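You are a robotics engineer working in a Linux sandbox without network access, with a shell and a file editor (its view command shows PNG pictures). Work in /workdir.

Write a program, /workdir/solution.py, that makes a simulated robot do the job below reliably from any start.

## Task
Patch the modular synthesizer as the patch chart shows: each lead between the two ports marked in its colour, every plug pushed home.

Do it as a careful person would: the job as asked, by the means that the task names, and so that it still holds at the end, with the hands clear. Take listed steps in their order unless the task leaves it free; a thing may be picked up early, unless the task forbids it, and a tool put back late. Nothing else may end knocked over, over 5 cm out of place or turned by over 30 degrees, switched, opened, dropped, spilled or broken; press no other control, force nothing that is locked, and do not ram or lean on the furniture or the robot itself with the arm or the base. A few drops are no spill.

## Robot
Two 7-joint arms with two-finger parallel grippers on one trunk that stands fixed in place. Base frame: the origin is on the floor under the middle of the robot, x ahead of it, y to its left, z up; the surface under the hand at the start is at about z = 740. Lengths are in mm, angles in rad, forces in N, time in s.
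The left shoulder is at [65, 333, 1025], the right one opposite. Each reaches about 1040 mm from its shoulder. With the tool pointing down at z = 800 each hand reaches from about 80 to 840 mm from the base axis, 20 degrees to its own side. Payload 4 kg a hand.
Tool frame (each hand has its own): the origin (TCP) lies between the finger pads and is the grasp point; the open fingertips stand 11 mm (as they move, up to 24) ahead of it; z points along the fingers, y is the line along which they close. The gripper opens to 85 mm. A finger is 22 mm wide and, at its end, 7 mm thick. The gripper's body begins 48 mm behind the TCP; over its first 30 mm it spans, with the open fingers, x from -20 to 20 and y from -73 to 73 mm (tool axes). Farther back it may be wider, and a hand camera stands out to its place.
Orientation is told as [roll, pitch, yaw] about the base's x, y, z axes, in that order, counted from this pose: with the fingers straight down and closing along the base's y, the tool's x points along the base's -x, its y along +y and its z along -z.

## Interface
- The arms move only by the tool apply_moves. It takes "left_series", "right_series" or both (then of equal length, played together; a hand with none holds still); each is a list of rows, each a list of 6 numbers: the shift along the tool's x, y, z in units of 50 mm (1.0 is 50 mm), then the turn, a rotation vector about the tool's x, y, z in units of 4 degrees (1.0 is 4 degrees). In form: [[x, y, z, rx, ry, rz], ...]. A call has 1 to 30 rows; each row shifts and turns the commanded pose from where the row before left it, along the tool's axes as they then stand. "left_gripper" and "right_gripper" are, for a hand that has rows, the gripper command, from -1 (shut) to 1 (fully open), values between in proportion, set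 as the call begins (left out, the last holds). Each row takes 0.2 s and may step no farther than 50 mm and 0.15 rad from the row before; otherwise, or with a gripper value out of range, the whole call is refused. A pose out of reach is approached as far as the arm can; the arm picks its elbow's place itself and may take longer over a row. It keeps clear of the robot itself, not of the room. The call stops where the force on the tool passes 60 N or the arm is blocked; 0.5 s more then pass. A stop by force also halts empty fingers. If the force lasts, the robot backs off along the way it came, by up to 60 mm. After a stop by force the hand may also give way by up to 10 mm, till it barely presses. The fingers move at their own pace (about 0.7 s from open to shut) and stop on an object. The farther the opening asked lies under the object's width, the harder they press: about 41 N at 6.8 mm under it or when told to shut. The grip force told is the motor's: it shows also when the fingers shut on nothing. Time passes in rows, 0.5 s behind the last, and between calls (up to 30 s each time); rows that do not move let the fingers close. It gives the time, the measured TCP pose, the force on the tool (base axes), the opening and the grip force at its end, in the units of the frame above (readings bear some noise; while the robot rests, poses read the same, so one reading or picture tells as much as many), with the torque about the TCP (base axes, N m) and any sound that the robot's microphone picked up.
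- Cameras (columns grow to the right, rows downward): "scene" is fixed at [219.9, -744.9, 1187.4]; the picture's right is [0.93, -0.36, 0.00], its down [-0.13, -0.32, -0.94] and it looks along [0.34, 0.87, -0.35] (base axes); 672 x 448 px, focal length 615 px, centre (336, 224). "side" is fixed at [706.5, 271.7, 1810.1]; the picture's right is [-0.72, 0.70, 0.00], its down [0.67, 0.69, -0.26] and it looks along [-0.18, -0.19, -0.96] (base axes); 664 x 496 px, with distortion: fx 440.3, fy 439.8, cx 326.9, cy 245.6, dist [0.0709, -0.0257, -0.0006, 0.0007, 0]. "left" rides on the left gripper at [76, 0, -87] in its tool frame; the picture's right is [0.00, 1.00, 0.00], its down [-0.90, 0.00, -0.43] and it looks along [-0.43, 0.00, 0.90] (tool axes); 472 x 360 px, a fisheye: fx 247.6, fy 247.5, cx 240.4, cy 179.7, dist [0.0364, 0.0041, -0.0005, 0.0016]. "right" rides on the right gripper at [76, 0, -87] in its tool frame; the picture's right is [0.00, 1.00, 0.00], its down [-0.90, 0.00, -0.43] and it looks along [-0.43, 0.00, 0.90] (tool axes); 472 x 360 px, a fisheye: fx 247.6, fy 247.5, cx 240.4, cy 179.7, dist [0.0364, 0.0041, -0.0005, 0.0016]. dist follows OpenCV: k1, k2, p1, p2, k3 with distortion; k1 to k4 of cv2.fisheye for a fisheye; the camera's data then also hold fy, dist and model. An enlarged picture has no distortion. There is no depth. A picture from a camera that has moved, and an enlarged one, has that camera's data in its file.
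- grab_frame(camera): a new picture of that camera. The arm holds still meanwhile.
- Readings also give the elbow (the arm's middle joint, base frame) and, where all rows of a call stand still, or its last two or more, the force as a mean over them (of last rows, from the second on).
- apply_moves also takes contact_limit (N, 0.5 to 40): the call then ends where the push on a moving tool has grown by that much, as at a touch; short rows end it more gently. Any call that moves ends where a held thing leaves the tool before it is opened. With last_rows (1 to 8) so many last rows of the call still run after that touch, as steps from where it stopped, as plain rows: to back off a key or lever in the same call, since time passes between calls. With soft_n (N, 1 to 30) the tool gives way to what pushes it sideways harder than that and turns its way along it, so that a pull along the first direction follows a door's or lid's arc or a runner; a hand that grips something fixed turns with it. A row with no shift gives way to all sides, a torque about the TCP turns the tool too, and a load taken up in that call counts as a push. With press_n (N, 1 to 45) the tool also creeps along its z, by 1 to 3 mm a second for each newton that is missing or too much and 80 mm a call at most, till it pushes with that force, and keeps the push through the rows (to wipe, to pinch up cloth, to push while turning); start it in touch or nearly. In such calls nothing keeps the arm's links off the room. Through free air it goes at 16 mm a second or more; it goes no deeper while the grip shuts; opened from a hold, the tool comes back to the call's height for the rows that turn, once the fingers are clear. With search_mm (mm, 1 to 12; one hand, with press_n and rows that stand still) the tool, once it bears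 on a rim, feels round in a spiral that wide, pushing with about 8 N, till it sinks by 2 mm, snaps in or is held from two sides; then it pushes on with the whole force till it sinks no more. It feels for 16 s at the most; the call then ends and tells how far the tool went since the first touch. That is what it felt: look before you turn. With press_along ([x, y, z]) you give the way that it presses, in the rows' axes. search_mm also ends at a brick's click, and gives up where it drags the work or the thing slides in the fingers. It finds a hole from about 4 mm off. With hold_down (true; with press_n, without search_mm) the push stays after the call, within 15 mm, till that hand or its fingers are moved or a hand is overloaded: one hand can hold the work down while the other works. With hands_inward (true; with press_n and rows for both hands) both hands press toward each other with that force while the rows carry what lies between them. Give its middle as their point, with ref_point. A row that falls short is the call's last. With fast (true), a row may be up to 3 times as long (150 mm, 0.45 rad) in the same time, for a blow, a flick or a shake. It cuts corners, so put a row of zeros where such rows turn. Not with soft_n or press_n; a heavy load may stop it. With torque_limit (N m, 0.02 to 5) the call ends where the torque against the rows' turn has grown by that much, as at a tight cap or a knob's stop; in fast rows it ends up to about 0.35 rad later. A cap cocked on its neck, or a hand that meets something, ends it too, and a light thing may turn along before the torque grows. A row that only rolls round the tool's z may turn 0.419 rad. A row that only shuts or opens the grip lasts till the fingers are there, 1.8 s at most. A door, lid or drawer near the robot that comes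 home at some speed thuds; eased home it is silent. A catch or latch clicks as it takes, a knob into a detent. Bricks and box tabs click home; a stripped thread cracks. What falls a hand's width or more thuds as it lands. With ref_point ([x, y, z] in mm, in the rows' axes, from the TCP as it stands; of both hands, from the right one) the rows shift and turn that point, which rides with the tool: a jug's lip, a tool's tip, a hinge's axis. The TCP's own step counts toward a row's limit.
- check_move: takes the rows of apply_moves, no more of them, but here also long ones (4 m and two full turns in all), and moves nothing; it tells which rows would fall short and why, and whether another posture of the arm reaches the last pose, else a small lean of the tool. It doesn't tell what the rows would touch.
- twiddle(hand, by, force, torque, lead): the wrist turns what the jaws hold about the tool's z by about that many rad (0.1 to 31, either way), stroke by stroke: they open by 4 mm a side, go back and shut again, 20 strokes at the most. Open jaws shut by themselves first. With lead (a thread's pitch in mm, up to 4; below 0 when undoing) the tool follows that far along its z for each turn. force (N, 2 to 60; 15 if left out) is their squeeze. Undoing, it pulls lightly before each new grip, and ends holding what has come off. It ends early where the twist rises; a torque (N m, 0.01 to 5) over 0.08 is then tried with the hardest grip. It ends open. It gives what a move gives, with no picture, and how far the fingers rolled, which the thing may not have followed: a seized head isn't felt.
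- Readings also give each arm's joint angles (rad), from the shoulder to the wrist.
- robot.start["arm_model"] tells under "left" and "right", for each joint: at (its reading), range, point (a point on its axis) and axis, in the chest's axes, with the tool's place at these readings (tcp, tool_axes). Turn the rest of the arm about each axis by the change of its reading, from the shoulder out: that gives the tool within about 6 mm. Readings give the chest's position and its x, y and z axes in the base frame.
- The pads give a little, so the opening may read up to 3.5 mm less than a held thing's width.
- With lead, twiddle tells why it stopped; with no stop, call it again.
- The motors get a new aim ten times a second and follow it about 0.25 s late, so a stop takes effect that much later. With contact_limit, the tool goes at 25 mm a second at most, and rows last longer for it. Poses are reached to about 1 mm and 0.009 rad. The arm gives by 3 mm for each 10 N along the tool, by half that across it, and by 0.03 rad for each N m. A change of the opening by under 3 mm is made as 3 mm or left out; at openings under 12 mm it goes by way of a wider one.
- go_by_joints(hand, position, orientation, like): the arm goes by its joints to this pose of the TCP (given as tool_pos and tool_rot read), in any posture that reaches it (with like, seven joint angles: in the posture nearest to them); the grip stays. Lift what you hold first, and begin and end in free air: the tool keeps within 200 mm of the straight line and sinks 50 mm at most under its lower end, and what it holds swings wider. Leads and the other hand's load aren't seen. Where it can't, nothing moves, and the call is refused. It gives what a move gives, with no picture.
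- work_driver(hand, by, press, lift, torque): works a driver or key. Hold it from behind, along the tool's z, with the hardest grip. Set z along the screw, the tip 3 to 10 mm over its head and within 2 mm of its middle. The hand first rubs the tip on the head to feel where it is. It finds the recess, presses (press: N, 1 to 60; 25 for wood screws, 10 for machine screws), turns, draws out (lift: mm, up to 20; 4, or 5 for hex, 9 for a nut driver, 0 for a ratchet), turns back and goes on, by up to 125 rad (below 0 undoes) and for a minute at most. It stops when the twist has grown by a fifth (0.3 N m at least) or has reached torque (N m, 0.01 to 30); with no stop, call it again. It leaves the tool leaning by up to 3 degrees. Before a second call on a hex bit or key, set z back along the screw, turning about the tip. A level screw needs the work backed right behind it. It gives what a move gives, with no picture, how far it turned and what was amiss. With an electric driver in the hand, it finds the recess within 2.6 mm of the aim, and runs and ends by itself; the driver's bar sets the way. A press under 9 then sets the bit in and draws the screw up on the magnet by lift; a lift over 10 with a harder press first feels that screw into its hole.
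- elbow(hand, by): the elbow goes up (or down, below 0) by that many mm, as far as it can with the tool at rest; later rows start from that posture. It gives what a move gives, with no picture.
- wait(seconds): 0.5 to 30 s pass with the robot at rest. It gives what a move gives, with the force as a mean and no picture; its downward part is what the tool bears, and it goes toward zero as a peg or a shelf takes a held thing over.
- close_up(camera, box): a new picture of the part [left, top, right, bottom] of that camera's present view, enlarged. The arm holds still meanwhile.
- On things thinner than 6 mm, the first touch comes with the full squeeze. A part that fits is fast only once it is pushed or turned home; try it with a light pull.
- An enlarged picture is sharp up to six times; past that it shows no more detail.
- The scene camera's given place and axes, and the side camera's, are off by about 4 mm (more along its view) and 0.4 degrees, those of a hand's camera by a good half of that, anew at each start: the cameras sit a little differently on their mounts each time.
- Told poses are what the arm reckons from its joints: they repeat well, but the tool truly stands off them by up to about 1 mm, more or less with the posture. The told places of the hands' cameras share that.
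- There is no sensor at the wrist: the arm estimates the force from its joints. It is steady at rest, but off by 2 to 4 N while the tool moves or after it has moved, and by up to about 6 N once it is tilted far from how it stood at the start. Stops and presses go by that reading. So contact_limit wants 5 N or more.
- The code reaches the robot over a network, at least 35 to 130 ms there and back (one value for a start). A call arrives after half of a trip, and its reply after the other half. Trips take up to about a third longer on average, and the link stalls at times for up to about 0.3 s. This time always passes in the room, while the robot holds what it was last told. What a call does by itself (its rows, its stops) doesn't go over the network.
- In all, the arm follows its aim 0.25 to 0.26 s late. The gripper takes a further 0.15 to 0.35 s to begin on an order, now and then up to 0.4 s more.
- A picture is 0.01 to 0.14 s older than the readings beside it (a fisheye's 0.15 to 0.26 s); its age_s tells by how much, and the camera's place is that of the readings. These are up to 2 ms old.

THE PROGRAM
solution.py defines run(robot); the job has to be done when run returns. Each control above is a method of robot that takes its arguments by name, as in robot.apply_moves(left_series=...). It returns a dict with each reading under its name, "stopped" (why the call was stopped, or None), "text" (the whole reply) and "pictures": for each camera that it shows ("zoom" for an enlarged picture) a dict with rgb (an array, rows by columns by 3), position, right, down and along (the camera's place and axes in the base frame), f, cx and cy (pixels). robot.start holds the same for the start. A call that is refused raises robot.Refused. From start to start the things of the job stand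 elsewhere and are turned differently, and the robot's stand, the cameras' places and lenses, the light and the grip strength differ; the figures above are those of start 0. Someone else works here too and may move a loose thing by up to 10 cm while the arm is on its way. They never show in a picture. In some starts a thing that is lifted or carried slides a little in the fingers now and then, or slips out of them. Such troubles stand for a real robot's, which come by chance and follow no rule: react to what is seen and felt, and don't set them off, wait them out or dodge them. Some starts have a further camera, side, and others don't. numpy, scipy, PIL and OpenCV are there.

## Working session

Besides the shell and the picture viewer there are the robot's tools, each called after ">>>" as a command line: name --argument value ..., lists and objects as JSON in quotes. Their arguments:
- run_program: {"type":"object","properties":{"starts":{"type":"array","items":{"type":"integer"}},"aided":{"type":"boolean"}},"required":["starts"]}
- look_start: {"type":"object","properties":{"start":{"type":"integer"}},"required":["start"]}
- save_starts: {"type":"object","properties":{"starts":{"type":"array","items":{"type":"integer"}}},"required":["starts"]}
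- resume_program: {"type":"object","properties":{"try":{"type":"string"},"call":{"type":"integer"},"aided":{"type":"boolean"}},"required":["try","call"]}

Start 0 reads:
time_s: 0.0
left_tool_pos: [448.5, 307.2, 1068.4]
left_tool_rot: [-0.002, -0.005, 0.002]
left_wrist_force: [0.0, 0.0, 0.0]
left_moment: [0.0, 0.0, 0.0]
left_width: 85.1
left_grasp_force: 0.1
left_joint angles: [1.004, 0.365, 1.337, 1.604, -0.361, 1.454, -2.784]
left_elbow: [152.2, 204.2, 1416.0]
right_tool_pos: [451.2, -87.7, 1060.7]
right_tool_rot: [0.0, -0.002, 0.002]
right_wrist_force: [0.0, 0.0, 0.0]
right_moment: [0.0, 0.0, 0.0]
right_width: 85.1
right_grasp_force: 0.1
right_joint angles: [0.265, 0.4, -0.443, 1.349, 0.169, 1.428, 2.442]
right_elbow: [216.8, -294.0, 1413.0]
chest position: [-0.0, 0.1, 1024.9]
chest axes: [[1.0, 0.0, 0.0], [0.0, 1.0, 0.0], [0.0, 0.0, 1.0]]
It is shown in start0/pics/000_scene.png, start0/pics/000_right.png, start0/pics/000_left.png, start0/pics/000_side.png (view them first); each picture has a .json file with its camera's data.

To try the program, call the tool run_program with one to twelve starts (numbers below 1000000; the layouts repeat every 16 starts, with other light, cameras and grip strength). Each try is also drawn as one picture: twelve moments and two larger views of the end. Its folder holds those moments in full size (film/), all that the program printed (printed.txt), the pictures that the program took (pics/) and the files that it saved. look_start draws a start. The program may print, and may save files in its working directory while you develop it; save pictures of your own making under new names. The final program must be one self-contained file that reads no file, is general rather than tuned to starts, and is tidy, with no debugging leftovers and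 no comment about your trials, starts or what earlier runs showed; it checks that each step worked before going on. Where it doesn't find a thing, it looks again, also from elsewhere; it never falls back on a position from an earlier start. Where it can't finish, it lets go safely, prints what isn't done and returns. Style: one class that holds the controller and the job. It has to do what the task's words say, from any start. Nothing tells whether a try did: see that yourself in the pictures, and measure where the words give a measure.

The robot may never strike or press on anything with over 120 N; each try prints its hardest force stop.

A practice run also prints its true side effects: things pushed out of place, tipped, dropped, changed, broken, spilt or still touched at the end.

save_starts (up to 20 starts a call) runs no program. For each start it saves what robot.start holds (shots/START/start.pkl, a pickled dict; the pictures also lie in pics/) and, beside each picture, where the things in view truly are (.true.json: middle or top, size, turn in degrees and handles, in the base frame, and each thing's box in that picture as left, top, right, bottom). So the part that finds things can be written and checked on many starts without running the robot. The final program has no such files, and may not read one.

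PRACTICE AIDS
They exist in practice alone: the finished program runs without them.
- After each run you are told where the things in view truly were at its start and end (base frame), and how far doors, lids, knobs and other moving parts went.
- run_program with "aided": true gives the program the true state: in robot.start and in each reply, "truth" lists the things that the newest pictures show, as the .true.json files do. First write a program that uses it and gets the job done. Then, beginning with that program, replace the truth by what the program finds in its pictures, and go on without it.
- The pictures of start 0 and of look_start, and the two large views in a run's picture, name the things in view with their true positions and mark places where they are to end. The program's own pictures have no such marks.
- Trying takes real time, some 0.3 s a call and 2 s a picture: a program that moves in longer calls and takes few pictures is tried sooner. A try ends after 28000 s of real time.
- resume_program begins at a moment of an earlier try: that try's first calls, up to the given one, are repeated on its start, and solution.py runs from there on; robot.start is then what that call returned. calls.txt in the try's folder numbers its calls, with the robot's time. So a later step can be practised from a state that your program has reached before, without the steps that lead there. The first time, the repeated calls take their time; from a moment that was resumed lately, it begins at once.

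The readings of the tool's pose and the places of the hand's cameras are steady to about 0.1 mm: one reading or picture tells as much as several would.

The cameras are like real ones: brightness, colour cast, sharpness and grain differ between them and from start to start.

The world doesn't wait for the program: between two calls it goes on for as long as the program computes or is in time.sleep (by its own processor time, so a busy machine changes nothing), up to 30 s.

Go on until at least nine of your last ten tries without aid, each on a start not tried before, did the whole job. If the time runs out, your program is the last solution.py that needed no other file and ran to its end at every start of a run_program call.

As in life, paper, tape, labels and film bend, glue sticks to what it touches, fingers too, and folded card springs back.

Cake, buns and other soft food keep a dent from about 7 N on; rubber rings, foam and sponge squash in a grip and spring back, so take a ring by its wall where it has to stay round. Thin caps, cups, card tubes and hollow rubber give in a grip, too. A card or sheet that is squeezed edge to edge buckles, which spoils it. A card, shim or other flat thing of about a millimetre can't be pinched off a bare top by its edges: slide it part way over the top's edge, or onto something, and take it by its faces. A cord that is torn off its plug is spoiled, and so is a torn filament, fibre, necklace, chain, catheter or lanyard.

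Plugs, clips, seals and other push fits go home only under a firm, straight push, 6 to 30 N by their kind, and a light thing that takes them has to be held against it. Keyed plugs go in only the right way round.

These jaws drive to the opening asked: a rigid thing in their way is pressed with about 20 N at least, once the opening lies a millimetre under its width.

```bash
cd /workdir; ls -laR . | head -50; for f in start0/pics/*.json; do echo $f; cat $f; echo; done; nproc; free -g; python3 -V
```

```text
.:
total 16
drwxr-xr-x  4 agent agent 4096 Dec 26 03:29 .
drwxr-xr-x 22 root  root  4096 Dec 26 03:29 ..
drwxr-xr-x  2 agent agent 4096 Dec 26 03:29 pics
drwxr-xr-x  3 agent agent 4096 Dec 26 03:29 start0

./pics:
total 8
drwxr-xr-x 2 agent agent 4096 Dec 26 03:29 .
drwxr-xr-x 4 agent agent 4096 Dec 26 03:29 ..

./start0:
total 12
drwxr-xr-x 3 agent agent 4096 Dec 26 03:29 .
drwxr-xr-x 4 agent agent 4096 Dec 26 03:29 ..
drwxr-xr-x 2 agent agent 4096 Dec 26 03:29 pics

./start0/pics:
total 1404
drwxr-xr-x 2 agent agent   4096 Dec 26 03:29 .
drwxr-xr-x 3 agent agent   4096 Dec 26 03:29 ..
-rw-r--r-- 1 agent agent    269 Jan  1  1970 000_left.json
-rw-r--r-- 1 agent agent 224484 Jan  1  1970 000_left.png
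-rw-r--r-- 1 agent agent    268 Jan  1  1970 000_right.json
-rw-r--r-- 1 agent agent 256535 Jan  1  1970 000_right.png
-rw-r--r-- 1 agent agent    195 Jan  1  1970 000_scene.json
-rw-r--r-- 1 agent agent 454448 Jan  1  1970 000_scene.png
-rw-r--r-- 1 agent agent    274 Jan  1  1970 000_side.json
-rw-r--r-- 1 agent agent 471831 Jan  1  1970 000_side.png
start0/pics/000_left.json
{"position": [372.7, 307.4, 1155.3], "right": [-0.0017, 1.0, -0.003], "down": [0.9001, 0.0028, 0.4358], "along": [0.4358, -0.002, -0.9001], "f": 247.6, "cx": 240.4, "cy": 179.7, "fy": 247.5, "dist": [0.0364, 0.0041, -0.0005, 0.0016], "model": "fisheye", "age_s": 0.181}
start0/pics/000_right.json
{"position": [375.1, -87.4, 1147.7], "right": [-0.0013, 1.0, -0.0004], "down": [0.902, 0.0014, 0.4317], "along": [0.4317, 0.0002, -0.902], "f": 247.6, "cx": 240.4, "cy": 179.7, "fy": 247.5, "dist": [0.0364, 0.0041, -0.0005, 0.0016], "model": "fisheye", "age_s": 0.252}
start0/pics/000_scene.json
{"position": [219.9, -744.9, 1187.4], "right": [0.9316, -0.3636, 0.0], "down": [-0.1262, -0.3234, -0.9378], "along": [0.341, 0.8736, -0.3471], "f": 615.4, "cx": 336.0, "cy": 224.0, "age_s": 0.07}
start0/pics/000_side.json
{"position": [706.5, 271.7, 1810.1], "right": [-0.7173, 0.6968, 0.0], "down": [0.672, 0.6918, -0.2645], "along": [-0.1843, -0.1897, -0.9644], "f": 440.3, "cx": 326.9, "cy": 245.6, "fy": 439.8, "dist": [0.0709, -0.0257, -0.0006, 0.0007, 0], "model": "radial", "age_s": 0.056}
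2
               total        used        free      shared  buff/cache   available
Mem:               3           0           3           0           0           3
Swap:              0           0           0
Python 3.13.15
```

View /workdir/start0/pics/000_scene.png

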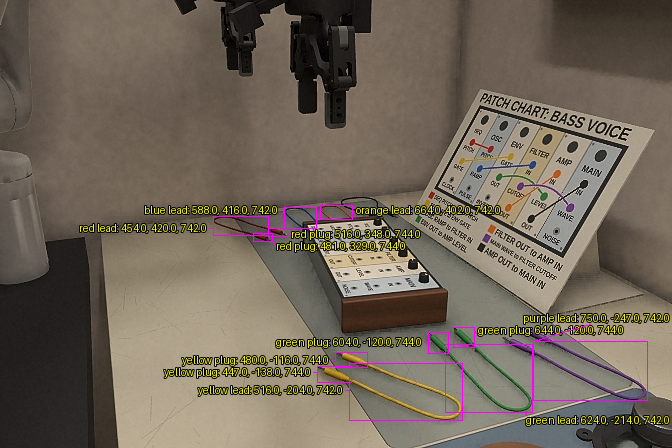

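View /workdir/start0/pics/000_right.png

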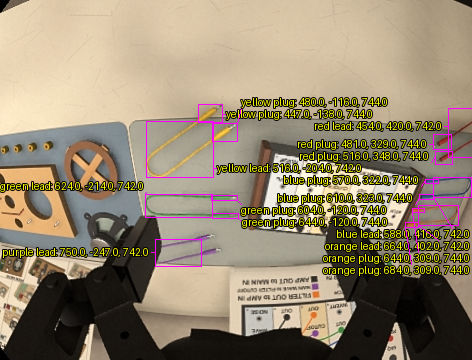

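View /workdir/start0/pics/000_left.png

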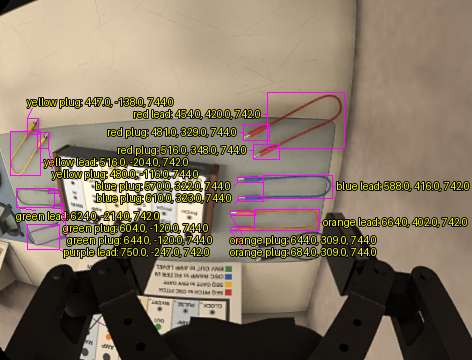

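View /workdir/start0/pics/000_side.png

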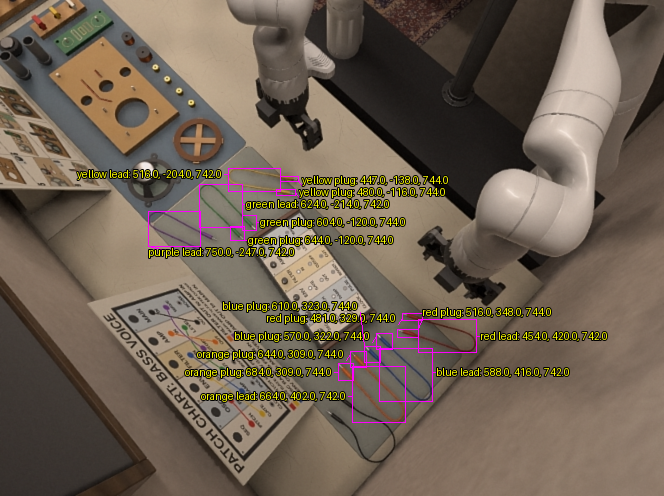

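>>> save_starts --starts '[0,1,2,3,4,5,6,7,8,9,10,11,12,13,14,15]'

```text
shots/0: start.pkl, pics/000_scene.true.json, pics/000_right.true.json, pics/000_left.true.json, pics/000_side.true.json
shots/1: start.pkl, pics/000_scene.true.json, pics/000_right.true.json, pics/000_left.true.json, pics/000_side.true.json
shots/2: start.pkl, pics/000_scene.true.json, pics/000_right.true.json, pics/000_left.true.json, pics/000_side.true.json
shots/3: start.pkl, pics/000_scene.true.json, pics/000_right.true.json, pics/000_left.true.json, pics/000_side.true.json
shots/4: start.pkl, pics/000_scene.true.json, pics/000_right.true.json, pics/000_left.true.json, pics/000_side.true.json
shots/5: start.pkl, pics/000_scene.true.json, pics/000_right.true.json, pics/000_left.true.json, pics/000_side.true.json
shots/6: start.pkl, pics/000_scene.true.json, pics/000_right.true.json, pics/000_left.true.json, pics/000_side.true.json
shots/7: start.pkl, pics/000_scene.true.json, pics/000_right.true.json, pics/000_left.true.json, pics/000_side.true.json
shots/8: start.pkl, pics/000_scene.true.json, pics/000_right.true.json, pics/000_left.true.json, pics/000_side.true.json
shots/9: start.pkl, pics/000_scene.true.json, pics/000_right.true.json, pics/000_left.true.json, pics/000_side.true.json
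shots/10: start.pkl, pics/000_scene.true.json, pics/000_right.true.json, pics/000_left.true.json, pics/000_side.true.json
shots/11: start.pkl, pics/000_scene.true.json, pics/000_right.true.json, pics/000_left.true.json, pics/000_side.true.json
shots/12: start.pkl, pics/000_scene.true.json, pics/000_right.true.json, pics/000_left.true.json, pics/000_side.true.json
shots/13: start.pkl, pics/000_scene.true.json, pics/000_right.true.json, pics/000_left.true.json, pics/000_side.true.json
shots/14: start.pkl, pics/000_scene.true.json, pics/000_right.true.json, pics/000_left.true.json, pics/000_side.true.json
shots/15: start.pkl, pics/000_scene.true.json, pics/000_right.true.json, pics/000_left.true.json, pics/000_side.true.json
```

```bash
cd /workdir; ls -R shots/0; for f in shots/0/pics/*.true.json; do echo $f; cat $f; echo; done; python3 -c "
import pickle
s=pickle.load(open('shots/0/start.pkl','rb'))
for k,v in s.items():
    if k=='pictures':
        for c,p in v.items(): print(c,{a:(b if a!='rgb' else b.shape) for a,b in p.items()})
    else: print(k,v)
"
```

```text
shots/0:
pics
start.pkl

shots/0/pics:
000_left.json
000_left.png
000_left.true.json
000_right.json
000_right.png
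000_right.true.json
000_scene.json
000_scene.png
000_scene.true.json
000_side.json
000_side.png
000_side.true.json
shots/0/pics/000_left.true.json
{"time_s": 0.0, "things": [{"name": "red lead", "centre": [454.0, 420.0, 742.0], "corners": [[412.0, 462.0, 742.0], [471.0, 348.0, 744.0], [506.0, 367.0, 744.0], [442.0, 478.0, 742.0]], "top_z": 744.0, "box": [267, 92, 344, 148]}, {"name": "red plug", "centre": [481.0, 329.0, 744.0], "size": [9.0, 9.0, 49.0], "yaw": 65.0, "tilt": 90, "foot_top_z": [740.0, 749.0], "box": [243, 124, 269, 140]}, {"name": "red plug", "centre": [516.0, 348.0, 744.0], "size": [9.0, 9.0, 49.0], "yaw": 172.0, "tilt": 90, "foot_top_z": [740.0, 749.0], "box": [253, 144, 279, 159]}, {"name": "yellow lead", "centre": [516.0, -204.0, 742.0], "corners": [[459.0, -157.0, 744.0], [534.0, -260.0, 742.0], [562.0, -241.0, 742.0], [492.0, -134.0, 744.0]], "top_z": 744.0, "box": [10, 131, 40, 175]}, {"name": "yellow plug", "centre": [447.0, -138.0, 744.0], "size": [9.0, 9.0, 49.0], "yaw": -171.0, "tilt": 90, "foot_top_z": [740.0, 749.0], "box": [27, 118, 38, 134]}, {"name": "yellow plug", "centre": [480.0, -116.0, 744.0], "size": [9.0, 9.0, 49.0], "yaw": 61.0, "tilt": 90, "foot_top_z": [740.0, 749.0], "box": [37, 132, 48, 148]}, {"name": "blue lead", "centre": [588.0, 416.0, 742.0], "corners": [[569.0, 472.0, 742.0], [570.0, 344.0, 744.0], [610.0, 345.0, 744.0], [603.0, 473.0, 742.0]], "top_z": 744.0, "box": [263, 175, 332, 198]}, {"name": "blue plug", "centre": [570.0, 322.0, 744.0], "size": [9.0, 9.0, 49.0], "yaw": 38.0, "tilt": 90, "foot_top_z": [740.0, 749.0], "box": [237, 177, 263, 182]}, {"name": "blue plug", "centre": [610.0, 323.0, 744.0], "size": [9.0, 9.0, 49.0], "yaw": 145.0, "tilt": 90, "foot_top_z": [740.0, 749.0], "box": [238, 196, 263, 201]}, {"name":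 "green lead", "centre": [624.0, -214.0, 742.0], "corners": [[604.0, -143.0, 744.0], [608.0, -270.0, 742.0], [642.0, -270.0, 742.0], [644.0, -142.0, 744.0]], "top_z": 744.0, "box": [16, 188, 54, 207]}, {"name": "green plug", "centre": [604.0, -120.0, 744.0], "size": [9.0, 9.0, 49.0], "yaw": 155.0, "tilt": 90, "foot_top_z": [740.0, 749.0], "box": [48, 189, 59, 193]}, {"name": "green plug", "centre": [644.0, -120.0, 744.0], "size": [9.0, 9.0, 49.0], "yaw": 27.0, "tilt": 90, "foot_top_z": [740.0, 749.0], "box": [53, 204, 63, 208]}, {"name": "orange lead", "centre": [664.0, 402.0, 742.0], "corners": [[647.0, 459.0, 742.0], [644.0, 331.0, 744.0], [684.0, 331.0, 744.0], [681.0, 459.0, 742.0]], "top_z": 744.0, "box": [254, 209, 319, 230]}, {"name": "orange plug", "centre": [644.0, 309.0, 744.0], "size": [9.0, 9.0, 49.0], "yaw": 43.0, "tilt": 90, "foot_top_z": [740.0, 749.0], "box": [230, 211, 255, 215]}, {"name": "orange plug", "centre": [684.0, 309.0, 744.0], "size": [9.0, 9.0, 49.0], "yaw": 136.0, "tilt": 90, "foot_top_z": [740.0, 749.0], "box": [230, 227, 254, 230]}, {"name": "purple lead", "centre": [750.0, -247.0, 742.0], "corners": [[708.0, -187.0, 744.0], [753.0, -306.0, 742.0], [785.0, -295.0, 742.0], [746.0, -174.0, 744.0]], "top_z": 744.0, "box": [27, 224, 59, 249]}]}
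shots/0/pics/000_right.true.json
{"time_s": 0.0, "things": [{"name": "red lead", "centre": [454.0, 420.0, 742.0], "corners": [[412.0, 462.0, 742.0], [471.0, 348.0, 744.0], [506.0, 367.0, 744.0], [442.0, 478.0, 742.0]], "top_z": 744.0, "box": [448, 108, 491, 157]}, {"name": "red plug", "centre": [481.0, 329.0, 744.0], "size": [9.0, 9.0, 49.0], "yaw": 65.0, "tilt": 90, "foot_top_z": [740.0, 749.0], "box": [433, 134, 451, 149]}, {"name": "red plug", "centre": [516.0, 348.0, 744.0], "size": [9.0, 9.0, 49.0], "yaw": 172.0, "tilt": 90, "foot_top_z": [740.0, 749.0], "box": [435, 151, 452, 164]}, {"name": "yellow lead", "centre": [516.0, -204.0, 742.0], "corners": [[459.0, -157.0, 744.0], [534.0, -260.0, 742.0], [562.0, -241.0, 742.0], [492.0, -134.0, 744.0]], "top_z": 744.0, "box": [146, 121, 213, 177]}, {"name": "yellow plug", "centre": [447.0, -138.0, 744.0], "size": [9.0, 9.0, 49.0], "yaw": -171.0, "tilt": 90, "foot_top_z": [740.0, 749.0], "box": [198, 104, 222, 122]}, {"name": "yellow plug", "centre": [480.0, -116.0, 744.0], "size": [9.0, 9.0, 49.0], "yaw": 61.0, "tilt": 90, "foot_top_z": [740.0, 749.0], "box": [212, 123, 237, 141]}, {"name": "blue lead", "centre": [588.0, 416.0, 742.0], "corners": [[569.0, 472.0, 742.0], [570.0, 344.0, 744.0], [610.0, 345.0, 744.0], [603.0, 473.0, 742.0]], "top_z": 744.0, "box": [433, 177, 471, 197]}, {"name": "blue plug", "centre": [570.0, 322.0, 744.0], "size": [9.0, 9.0, 49.0], "yaw": 38.0, "tilt": 90, "foot_top_z": [740.0, 749.0], "box": [425, 179, 438, 183]}, {"name": "blue plug", "centre": [610.0, 323.0, 744.0], "size": [9.0, 9.0, 49.0], "yaw": 145.0, "tilt": 90, "foot_top_z": [740.0, 749.0], "box": [419, 194, 433, 199]}, {"name": "green lead", "centre": [624.0, -214.0, 742.0], "corners": [[604.0, -143.0, 744.0], [608.0, -270.0, 742.0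], [642.0, -270.0, 742.0], [644.0, -142.0, 744.0]], "top_z": 744.0, "box": [145, 194, 212, 217]}, {"name": "green plug", "centre": [604.0, -120.0, 744.0], "size": [9.0, 9.0, 49.0], "yaw": 155.0, "tilt": 90, "foot_top_z": [740.0, 749.0], "box": [211, 195, 237, 200]}, {"name": "green plug", "centre": [644.0, -120.0, 744.0], "size": [9.0, 9.0, 49.0], "yaw": 27.0, "tilt": 90, "foot_top_z": [740.0, 749.0], "box": [212, 213, 238, 218]}, {"name": "orange lead", "centre": [664.0, 402.0, 742.0], "corners": [[647.0, 459.0, 742.0], [644.0, 331.0, 744.0], [684.0, 331.0, 744.0], [681.0, 459.0, 742.0]], "top_z": 744.0, "box": [418, 205, 458, 225]}, {"name": "orange plug", "centre": [644.0, 309.0, 744.0], "size": [9.0, 9.0, 49.0], "yaw": 43.0, "tilt": 90, "foot_top_z": [740.0, 749.0], "box": [412, 208, 424, 212]}, {"name": "orange plug", "centre": [684.0, 309.0, 744.0], "size": [9.0, 9.0, 49.0], "yaw": 136.0, "tilt": 90, "foot_top_z": [740.0, 749.0], "box": [405, 222, 418, 227]}, {"name": "purple lead", "centre": [750.0, -247.0, 742.0], "corners": [[708.0, -187.0, 744.0], [753.0, -306.0, 742.0], [785.0, -295.0, 742.0], [746.0, -174.0, 744.0]], "top_z": 744.0, "box": [155, 239, 201, 266]}]}
shots/0/pics/000_scene.true.json
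{"time_s": 0.0, "things": [{"name": "red lead", "centre": [454.0, 420.0, 742.0], "corners": [[412.0, 462.0, 742.0], [471.0, 348.0, 744.0], [506.0, 367.0, 744.0], [442.0, 478.0, 742.0]], "top_z": 744.0, "box": [213, 216, 268, 235]}, {"name": "red plug", "centre": [481.0, 329.0, 744.0], "size": [9.0, 9.0, 49.0], "yaw": 65.0, "tilt": 90, "foot_top_z": [740.0, 749.0], "box": [253, 233, 272, 241]}, {"name": "red plug", "centre": [516.0, 348.0, 744.0], "size": [9.0, 9.0, 49.0], "yaw": 172.0, "tilt": 90, "foot_top_z": [740.0, 749.0], "box": [268, 228, 287, 236]}, {"name": "yellow lead", "centre": [516.0, -204.0, 742.0], "corners": [[459.0, -157.0, 744.0], [534.0, -260.0, 742.0], [562.0, -241.0, 742.0], [492.0, -134.0, 744.0]], "top_z": 744.0, "box": [349, 363, 462, 420]}, {"name": "yellow plug", "centre": [447.0, -138.0, 744.0], "size": [9.0, 9.0, 49.0], "yaw": -171.0, "tilt": 90, "foot_top_z": [740.0, 749.0], "box": [317, 366, 351, 382]}, {"name": "yellow plug", "centre": [480.0, -116.0, 744.0], "size": [9.0, 9.0, 49.0], "yaw": 61.0, "tilt": 90, "foot_top_z": [740.0, 749.0], "box": [335, 352, 367, 367]}, {"name": "blue lead", "centre": [588.0, 416.0, 742.0], "corners": [[569.0, 472.0, 742.0], [570.0, 344.0, 744.0], [610.0, 345.0, 744.0], [603.0, 473.0, 742.0]], "top_z": 744.0, "box": [284, 207, 316, 228]}, {"name": "blue plug", "centre": [570.0, 322.0, 744.0], "size": [9.0, 9.0, 49.0], "yaw": 38.0, "tilt": 90, "foot_top_z": [740.0, 749.0]}, {"name": "blue plug", "centre": [610.0, 323.0, 744.0], "size": [9.0, 9.0, 49.0], "yaw": 145.0, "tilt": 90, "foot_top_z": [740.0, 749.0]}, {"name": "green lead", "centre": [624.0, -214.0, 742.0], "corners": [[604.0, -143.0, 744.0], [608.0, -270.0, 742.0], [642.0, -270.0, 742.0], [644.0, -142.0, 744.0]], "top_z": 744.0, "box": [445, 344, 532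, 412]}, {"name": "green plug", "centre": [604.0, -120.0, 744.0], "size": [9.0, 9.0, 49.0], "yaw": 155.0, "tilt": 90, "foot_top_z": [740.0, 749.0], "box": [428, 332, 448, 353]}, {"name": "green plug", "centre": [644.0, -120.0, 744.0], "size": [9.0, 9.0, 49.0], "yaw": 27.0, "tilt": 90, "foot_top_z": [740.0, 749.0], "box": [453, 327, 474, 347]}, {"name": "orange lead", "centre": [664.0, 402.0, 742.0], "corners": [[647.0, 459.0, 742.0], [644.0, 331.0, 744.0], [684.0, 331.0, 744.0], [681.0, 459.0, 742.0]], "top_z": 744.0, "box": [320, 205, 352, 219]}, {"name": "orange plug", "centre": [644.0, 309.0, 744.0], "size": [9.0, 9.0, 49.0], "yaw": 43.0, "tilt": 90, "foot_top_z": [740.0, 749.0]}, {"name": "orange plug", "centre": [684.0, 309.0, 744.0], "size": [9.0, 9.0, 49.0], "yaw": 136.0, "tilt": 90, "foot_top_z": [740.0, 749.0]}, {"name": "purple lead", "centre": [750.0, -247.0, 742.0], "corners": [[708.0, -187.0, 744.0], [753.0, -306.0, 742.0], [785.0, -295.0, 742.0], [746.0, -174.0, 744.0]], "top_z": 744.0, "box": [533, 341, 647, 400]}]}
shots/0/pics/000_side.true.json
{"time_s": 0.0, "things": [{"name": "red lead", "centre": [454.0, 420.0, 742.0], "corners": [[412.0, 462.0, 742.0], [471.0, 348.0, 744.0], [506.0, 367.0, 744.0], [442.0, 478.0, 742.0]], "top_z": 744.0, "box": [418, 319, 476, 352]}, {"name": "red plug", "centre": [481.0, 329.0, 744.0], "size": [9.0, 9.0, 49.0], "yaw": 65.0, "tilt": 90, "foot_top_z": [740.0, 749.0], "box": [402, 313, 422, 320]}, {"name": "red plug", "centre": [516.0, 348.0, 744.0], "size": [9.0, 9.0, 49.0], "yaw": 172.0, "tilt": 90, "foot_top_z": [740.0, 749.0], "box": [397, 329, 418, 337]}, {"name": "yellow lead", "centre": [516.0, -204.0, 742.0], "corners": [[459.0, -157.0, 744.0], [534.0, -260.0, 742.0], [562.0, -241.0, 742.0], [492.0, -134.0, 744.0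]], "top_z": 744.0, "box": [228, 168, 280, 191]}, {"name": "yellow plug", "centre": [447.0, -138.0, 744.0], "size": [9.0, 9.0, 49.0], "yaw": -171.0, "tilt": 90, "foot_top_z": [740.0, 749.0], "box": [280, 176, 298, 181]}, {"name": "yellow plug", "centre": [480.0, -116.0, 744.0], "size": [9.0, 9.0, 49.0], "yaw": 61.0, "tilt": 90, "foot_top_z": [740.0, 749.0], "box": [276, 189, 295, 195]}, {"name": "blue lead", "centre": [588.0, 416.0, 742.0], "corners": [[569.0, 472.0, 742.0], [570.0, 344.0, 744.0], [610.0, 345.0, 744.0], [603.0, 473.0, 742.0]], "top_z": 744.0, "box": [379, 348, 432, 401]}, {"name": "blue plug", "centre": [570.0, 322.0, 744.0], "size": [9.0, 9.0, 49.0], "yaw": 38.0, "tilt": 90, "foot_top_z": [740.0, 749.0], "box": [376, 333, 392, 349]}, {"name": "blue plug", "centre": [610.0, 323.0, 744.0], "size": [9.0, 9.0, 49.0], "yaw": 145.0, "tilt": 90, "foot_top_z": [740.0, 749.0], "box": [364, 346, 380, 362]}, {"name": "green lead", "centre": [624.0, -214.0, 742.0], "corners": [[604.0, -143.0, 744.0], [608.0, -270.0, 742.0], [642.0, -270.0, 742.0], [644.0, -142.0, 744.0]], "top_z": 744.0, "box": [199, 184, 242, 227]}, {"name": "green plug", "centre": [604.0, -120.0, 744.0], "size": [9.0, 9.0, 49.0], "yaw": 155.0, "tilt": 90, "foot_top_z": [740.0, 749.0], "box": [242, 215, 256, 230]}, {"name": "green plug", "centre": [644.0, -120.0, 744.0], "size": [9.0, 9.0, 49.0], "yaw": 27.0, "tilt": 90, "foot_top_z": [740.0, 749.0], "box": [230, 226, 244, 240]}, {"name": "orange lead", "centre": [664.0, 402.0, 742.0], "corners": [[647.0, 459.0, 742.0], [644.0, 331.0, 744.0], [684.0, 331.0, 744.0], [681.0, 459.0, 742.0]], "top_z": 744.0, "box": [352, 366, 405, 422]}, {"name": "orange plug", "centre": [644.0, 309.0, 744.0], "size": [9.0, 9.0, 49.0], "yaw": 43.0, "tilt": 90, "foot_top_z":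 [740.0, 749.0], "box": [350, 351, 366, 367]}, {"name": "orange plug", "centre": [684.0, 309.0, 744.0], "size": [9.0, 9.0, 49.0], "yaw": 136.0, "tilt": 90, "foot_top_z": [740.0, 749.0], "box": [338, 363, 353, 380]}, {"name": "purple lead", "centre": [750.0, -247.0, 742.0], "corners": [[708.0, -187.0, 744.0], [753.0, -306.0, 742.0], [785.0, -295.0, 742.0], [746.0, -174.0, 744.0]], "top_z": 744.0, "box": [148, 211, 200, 246]}]}
stopped None
text time_s: 0.0
left_tool_pos: [448.5, 307.2, 1068.4]
left_tool_rot: [-0.002, -0.005, 0.002]
left_wrist_force: [0.0, 0.0, 0.0]
left_moment: [0.0, 0.0, 0.0]
left_width: 85.1
left_grasp_force: 0.1
left_joint angles: [1.004, 0.365, 1.337, 1.604, -0.361, 1.454, -2.784]
left_elbow: [152.2, 204.2, 1416.0]
right_tool_pos: [451.2, -87.7, 1060.7]
right_tool_rot: [0.0, -0.002, 0.002]
right_wrist_force: [0.0, 0.0, 0.0]
right_moment: [0.0, 0.0, 0.0]
right_width: 85.1
right_grasp_force: 0.1
right_joint angles: [0.265, 0.4, -0.443, 1.349, 0.169, 1.428, 2.442]
right_elbow: [216.8, -294.0, 1413.0]
chest position: [-0.0, 0.1, 1024.9]
chest axes: [[1.0, 0.0, 0.0], [0.0, 1.0, 0.0], [0.0, 0.0, 1.0]]
time_s 0.0
left_tool_pos [448.5, 307.2, 1068.4]
left_tool_rot [-0.002, -0.005, 0.002]
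left_wrist_force [0.0, 0.0, 0.0]
left_moment [0.0, 0.0, 0.0]
left_width 85.1
left_grasp_force 0.1
left_joint angles [1.004, 0.365, 1.337, 1.604, -0.361, 1.454, -2.784]
left_elbow [152.2, 204.2, 1416.0]
right_tool_pos [451.2, -87.7, 1060.7]
right_tool_rot [0.0, -0.002, 0.002]
right_wrist_force [0.0, 0.0, 0.0]
right_moment [0.0, 0.0, 0.0]
right_width 85.1
right_grasp_force 0.1
right_joint angles [0.265, 0.4, -0.443, 1.349, 0.169, 1.428, 2.442]
right_elbow [216.8, -294.0, 1413.0]
chest position [-0.0, 0.1, 1024.9]
chest axes [[1.0, 0.0, 0.0], [0.0, 1.0, 0.0], [0.0, 0.0, 1.0]]
scene {'position': array([ 219.9, -744.9, 1187.4]), 'right': array([ 0.9316, -0.3636,  0.    ]), 'down': array([-0.1262, -0.3234, -0.9378]), 'along': array([ 0.341 ,  0.8736, -0.3471]), 'f': 615.4, 'cx': 336.0, 'cy': 224.0, 'age_s': 0.07, 'rgb': (448, 672, 3)}
right {'position': array([ 375.1,  -87.4, 1147.7]), 'right': array([-1.3e-03,  1.0e+00, -4.0e-04]), 'down': array([0.902 , 0.0014, 0.4317]), 'along': array([ 4.317e-01,  2.000e-04, -9.020e-01]), 'f': 247.6, 'cx': 240.4, 'cy': 179.7, 'fy': 247.5, 'dist': array([ 0.0364,  0.0041, -0.0005,  0.0016]), 'model': 'fisheye', 'age_s': 0.252, 'rgb': (360, 472, 3)}
left {'position': array([ 372.7,  307.4, 1155.3]), 'right': array([-0.0017,  1.    , -0.003 ]), 'down': array([0.9001, 0.0028, 0.4358]), 'along': array([ 0.4358, -0.002 , -0.9001]), 'f': 247.6, 'cx': 240.4, 'cy': 179.7, 'fy': 247.5, 'dist': array([ 0.0364,  0.0041, -0.0005,  0.0016]), 'model': 'fisheye', 'age_s': 0.181, 'rgb': (360, 472, 3)}
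side {'position': array([ 706.5,  271.7, 1810.1]), 'right': array([-0.7173,  0.6968,  0.    ]), 'down': array([ 0.672 ,  0.6918, -0.2645]), 'along': array([-0.1843, -0.1897, -0.9644]), 'f': 440.3, 'cx': 326.9, 'cy': 245.6, 'fy': 439.8, 'dist': array([ 0.0709, -0.0257, -0.0006,  0.0007,  0.    ]), 'model': 'radial', 'age_s': 0.056, 'rgb': (496, 664, 3)}
arm_model {'left': {'at': [1.00426, 0.36442, 1.33745, 1.60326, -0.36059, 1.45299, -2.78328], 'range': [[-3.05433, 3.05433], [-2.19911, 2.19911], [-3.05433, 3.05433], [0.03491, 2.53073], [-3.05433, 3.05433], [-2.04204, 2.04204], [-3.05433, 3.05433]], 'point': [[60.0, 330.0, -128.4], [64.5, 332.9, 0.0], [110.2, 273.0, 196.6], [152.3, 204.1, 390.9], [348.0, 271.2, 365.2], [446.6, 308.1, 353.2], [447.7, 307.6, 185.8]], 'axis': [[0.0, 0.0, -1.0], [0.8437, 0.5368, 0.0], [0.1913, -0.3008, 0.9343], [-0.2927, 0.8911, 0.3468], [0.9301, 0.3495, -0.1128], [-0.3521, 0.9359, -0.004], [0.0059, -0.002, -1.0]], 'slides': [False, False, False, False, False, False, False], 'tcp': [448.5, 307.3, 43.8], 'tool_axes': [[-1.0, -0.0016, -0.0059], [-0.0016, 1.0, -0.002], [0.0059, -0.002, -1.0]]}, 'right': {'at': [0.26459, 0.39968, -0.44279, 1.34984, 0.1693, 1.42785, 2.44206], 'range': [[-3.05433, 3.05433], [-2.19911, 2.19911], [-3.05433, 3.05433], [0.03491, 2.53073], [-3.05433, 3.05433], [-2.04204, 2.04204], [-3.05433, 3.05433]], 'point': [[60.0, -330.0, -128.4], [61.4, -335.2, 0.0], [142.1, -319.9, 193.8], [217.2, -293.6, 388.7], [371.0, -155.7, 360.3], [451.0, -87.9, 345.4], [451.1, -87.7, 177.9]], 'axis': [[0.0, 0.0, 1.0], [-0.2616, 0.9652, 0.0], [-0.3756, -0.1018, -0.9212], [-0.6173, 0.7688, 0.1667], [-0.7568, -0.6383, 0.1411], [-0.6447, 0.7644, -0.0002], [-0.0011, -0.0007, 1.0]], 'slides': [False, False, False, False, False, False, False], 'tcp':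 [451.2, -87.6, 35.9], 'tool_axes': [[-1.0, -0.0011, -0.0011], [-0.0011, 1.0, 0.0007], [0.0011, 0.0007, -1.0]]}}
```

```bash
cd /workdir; mkdir -p tmp; python3 -c "
import pickle, numpy as np, cv2
for cam in ['scene','side','left','right']:
  for part in range(2 if cam in('left','right') else 4):
    n=8 if cam in('left','right') else 4
    ims=[]
    for i in range(part*n,part*n+n):
        s=pickle.load(open(f'shots/{i}/start.pkl','rb'))
        if cam in s['pictures']:
            im=s['pictures'][cam]['rgb'][:,:,::-1].copy()
        else: im=np.zeros((496,664,3),np.uint8)
        cv2.putText(im,str(i),(5,25),0,0.9,(0,255,255),2)
        ims.append(im)
    h=max(i.shape[0] for i in ims); w=max(i.shape[1] for i in ims)
    ims=[cv2.copyMakeBorder(i,0,h-i.shape[0],0,w-i.shape[1],0) for i in ims]
    c=n//2
    cv2.imwrite(f'tmp/m_{cam}{part}.png',np.vstack([np.hstack(ims[:c]),np.hstack(ims[c:])]))
"; ls tmp
```

```text
m_left0.png
m_left1.png
m_right0.png
m_right1.png
m_scene0.png
m_scene1.png
m_scene2.png
m_scene3.png
m_side0.png
m_side1.png
m_side2.png
m_side3.png
```

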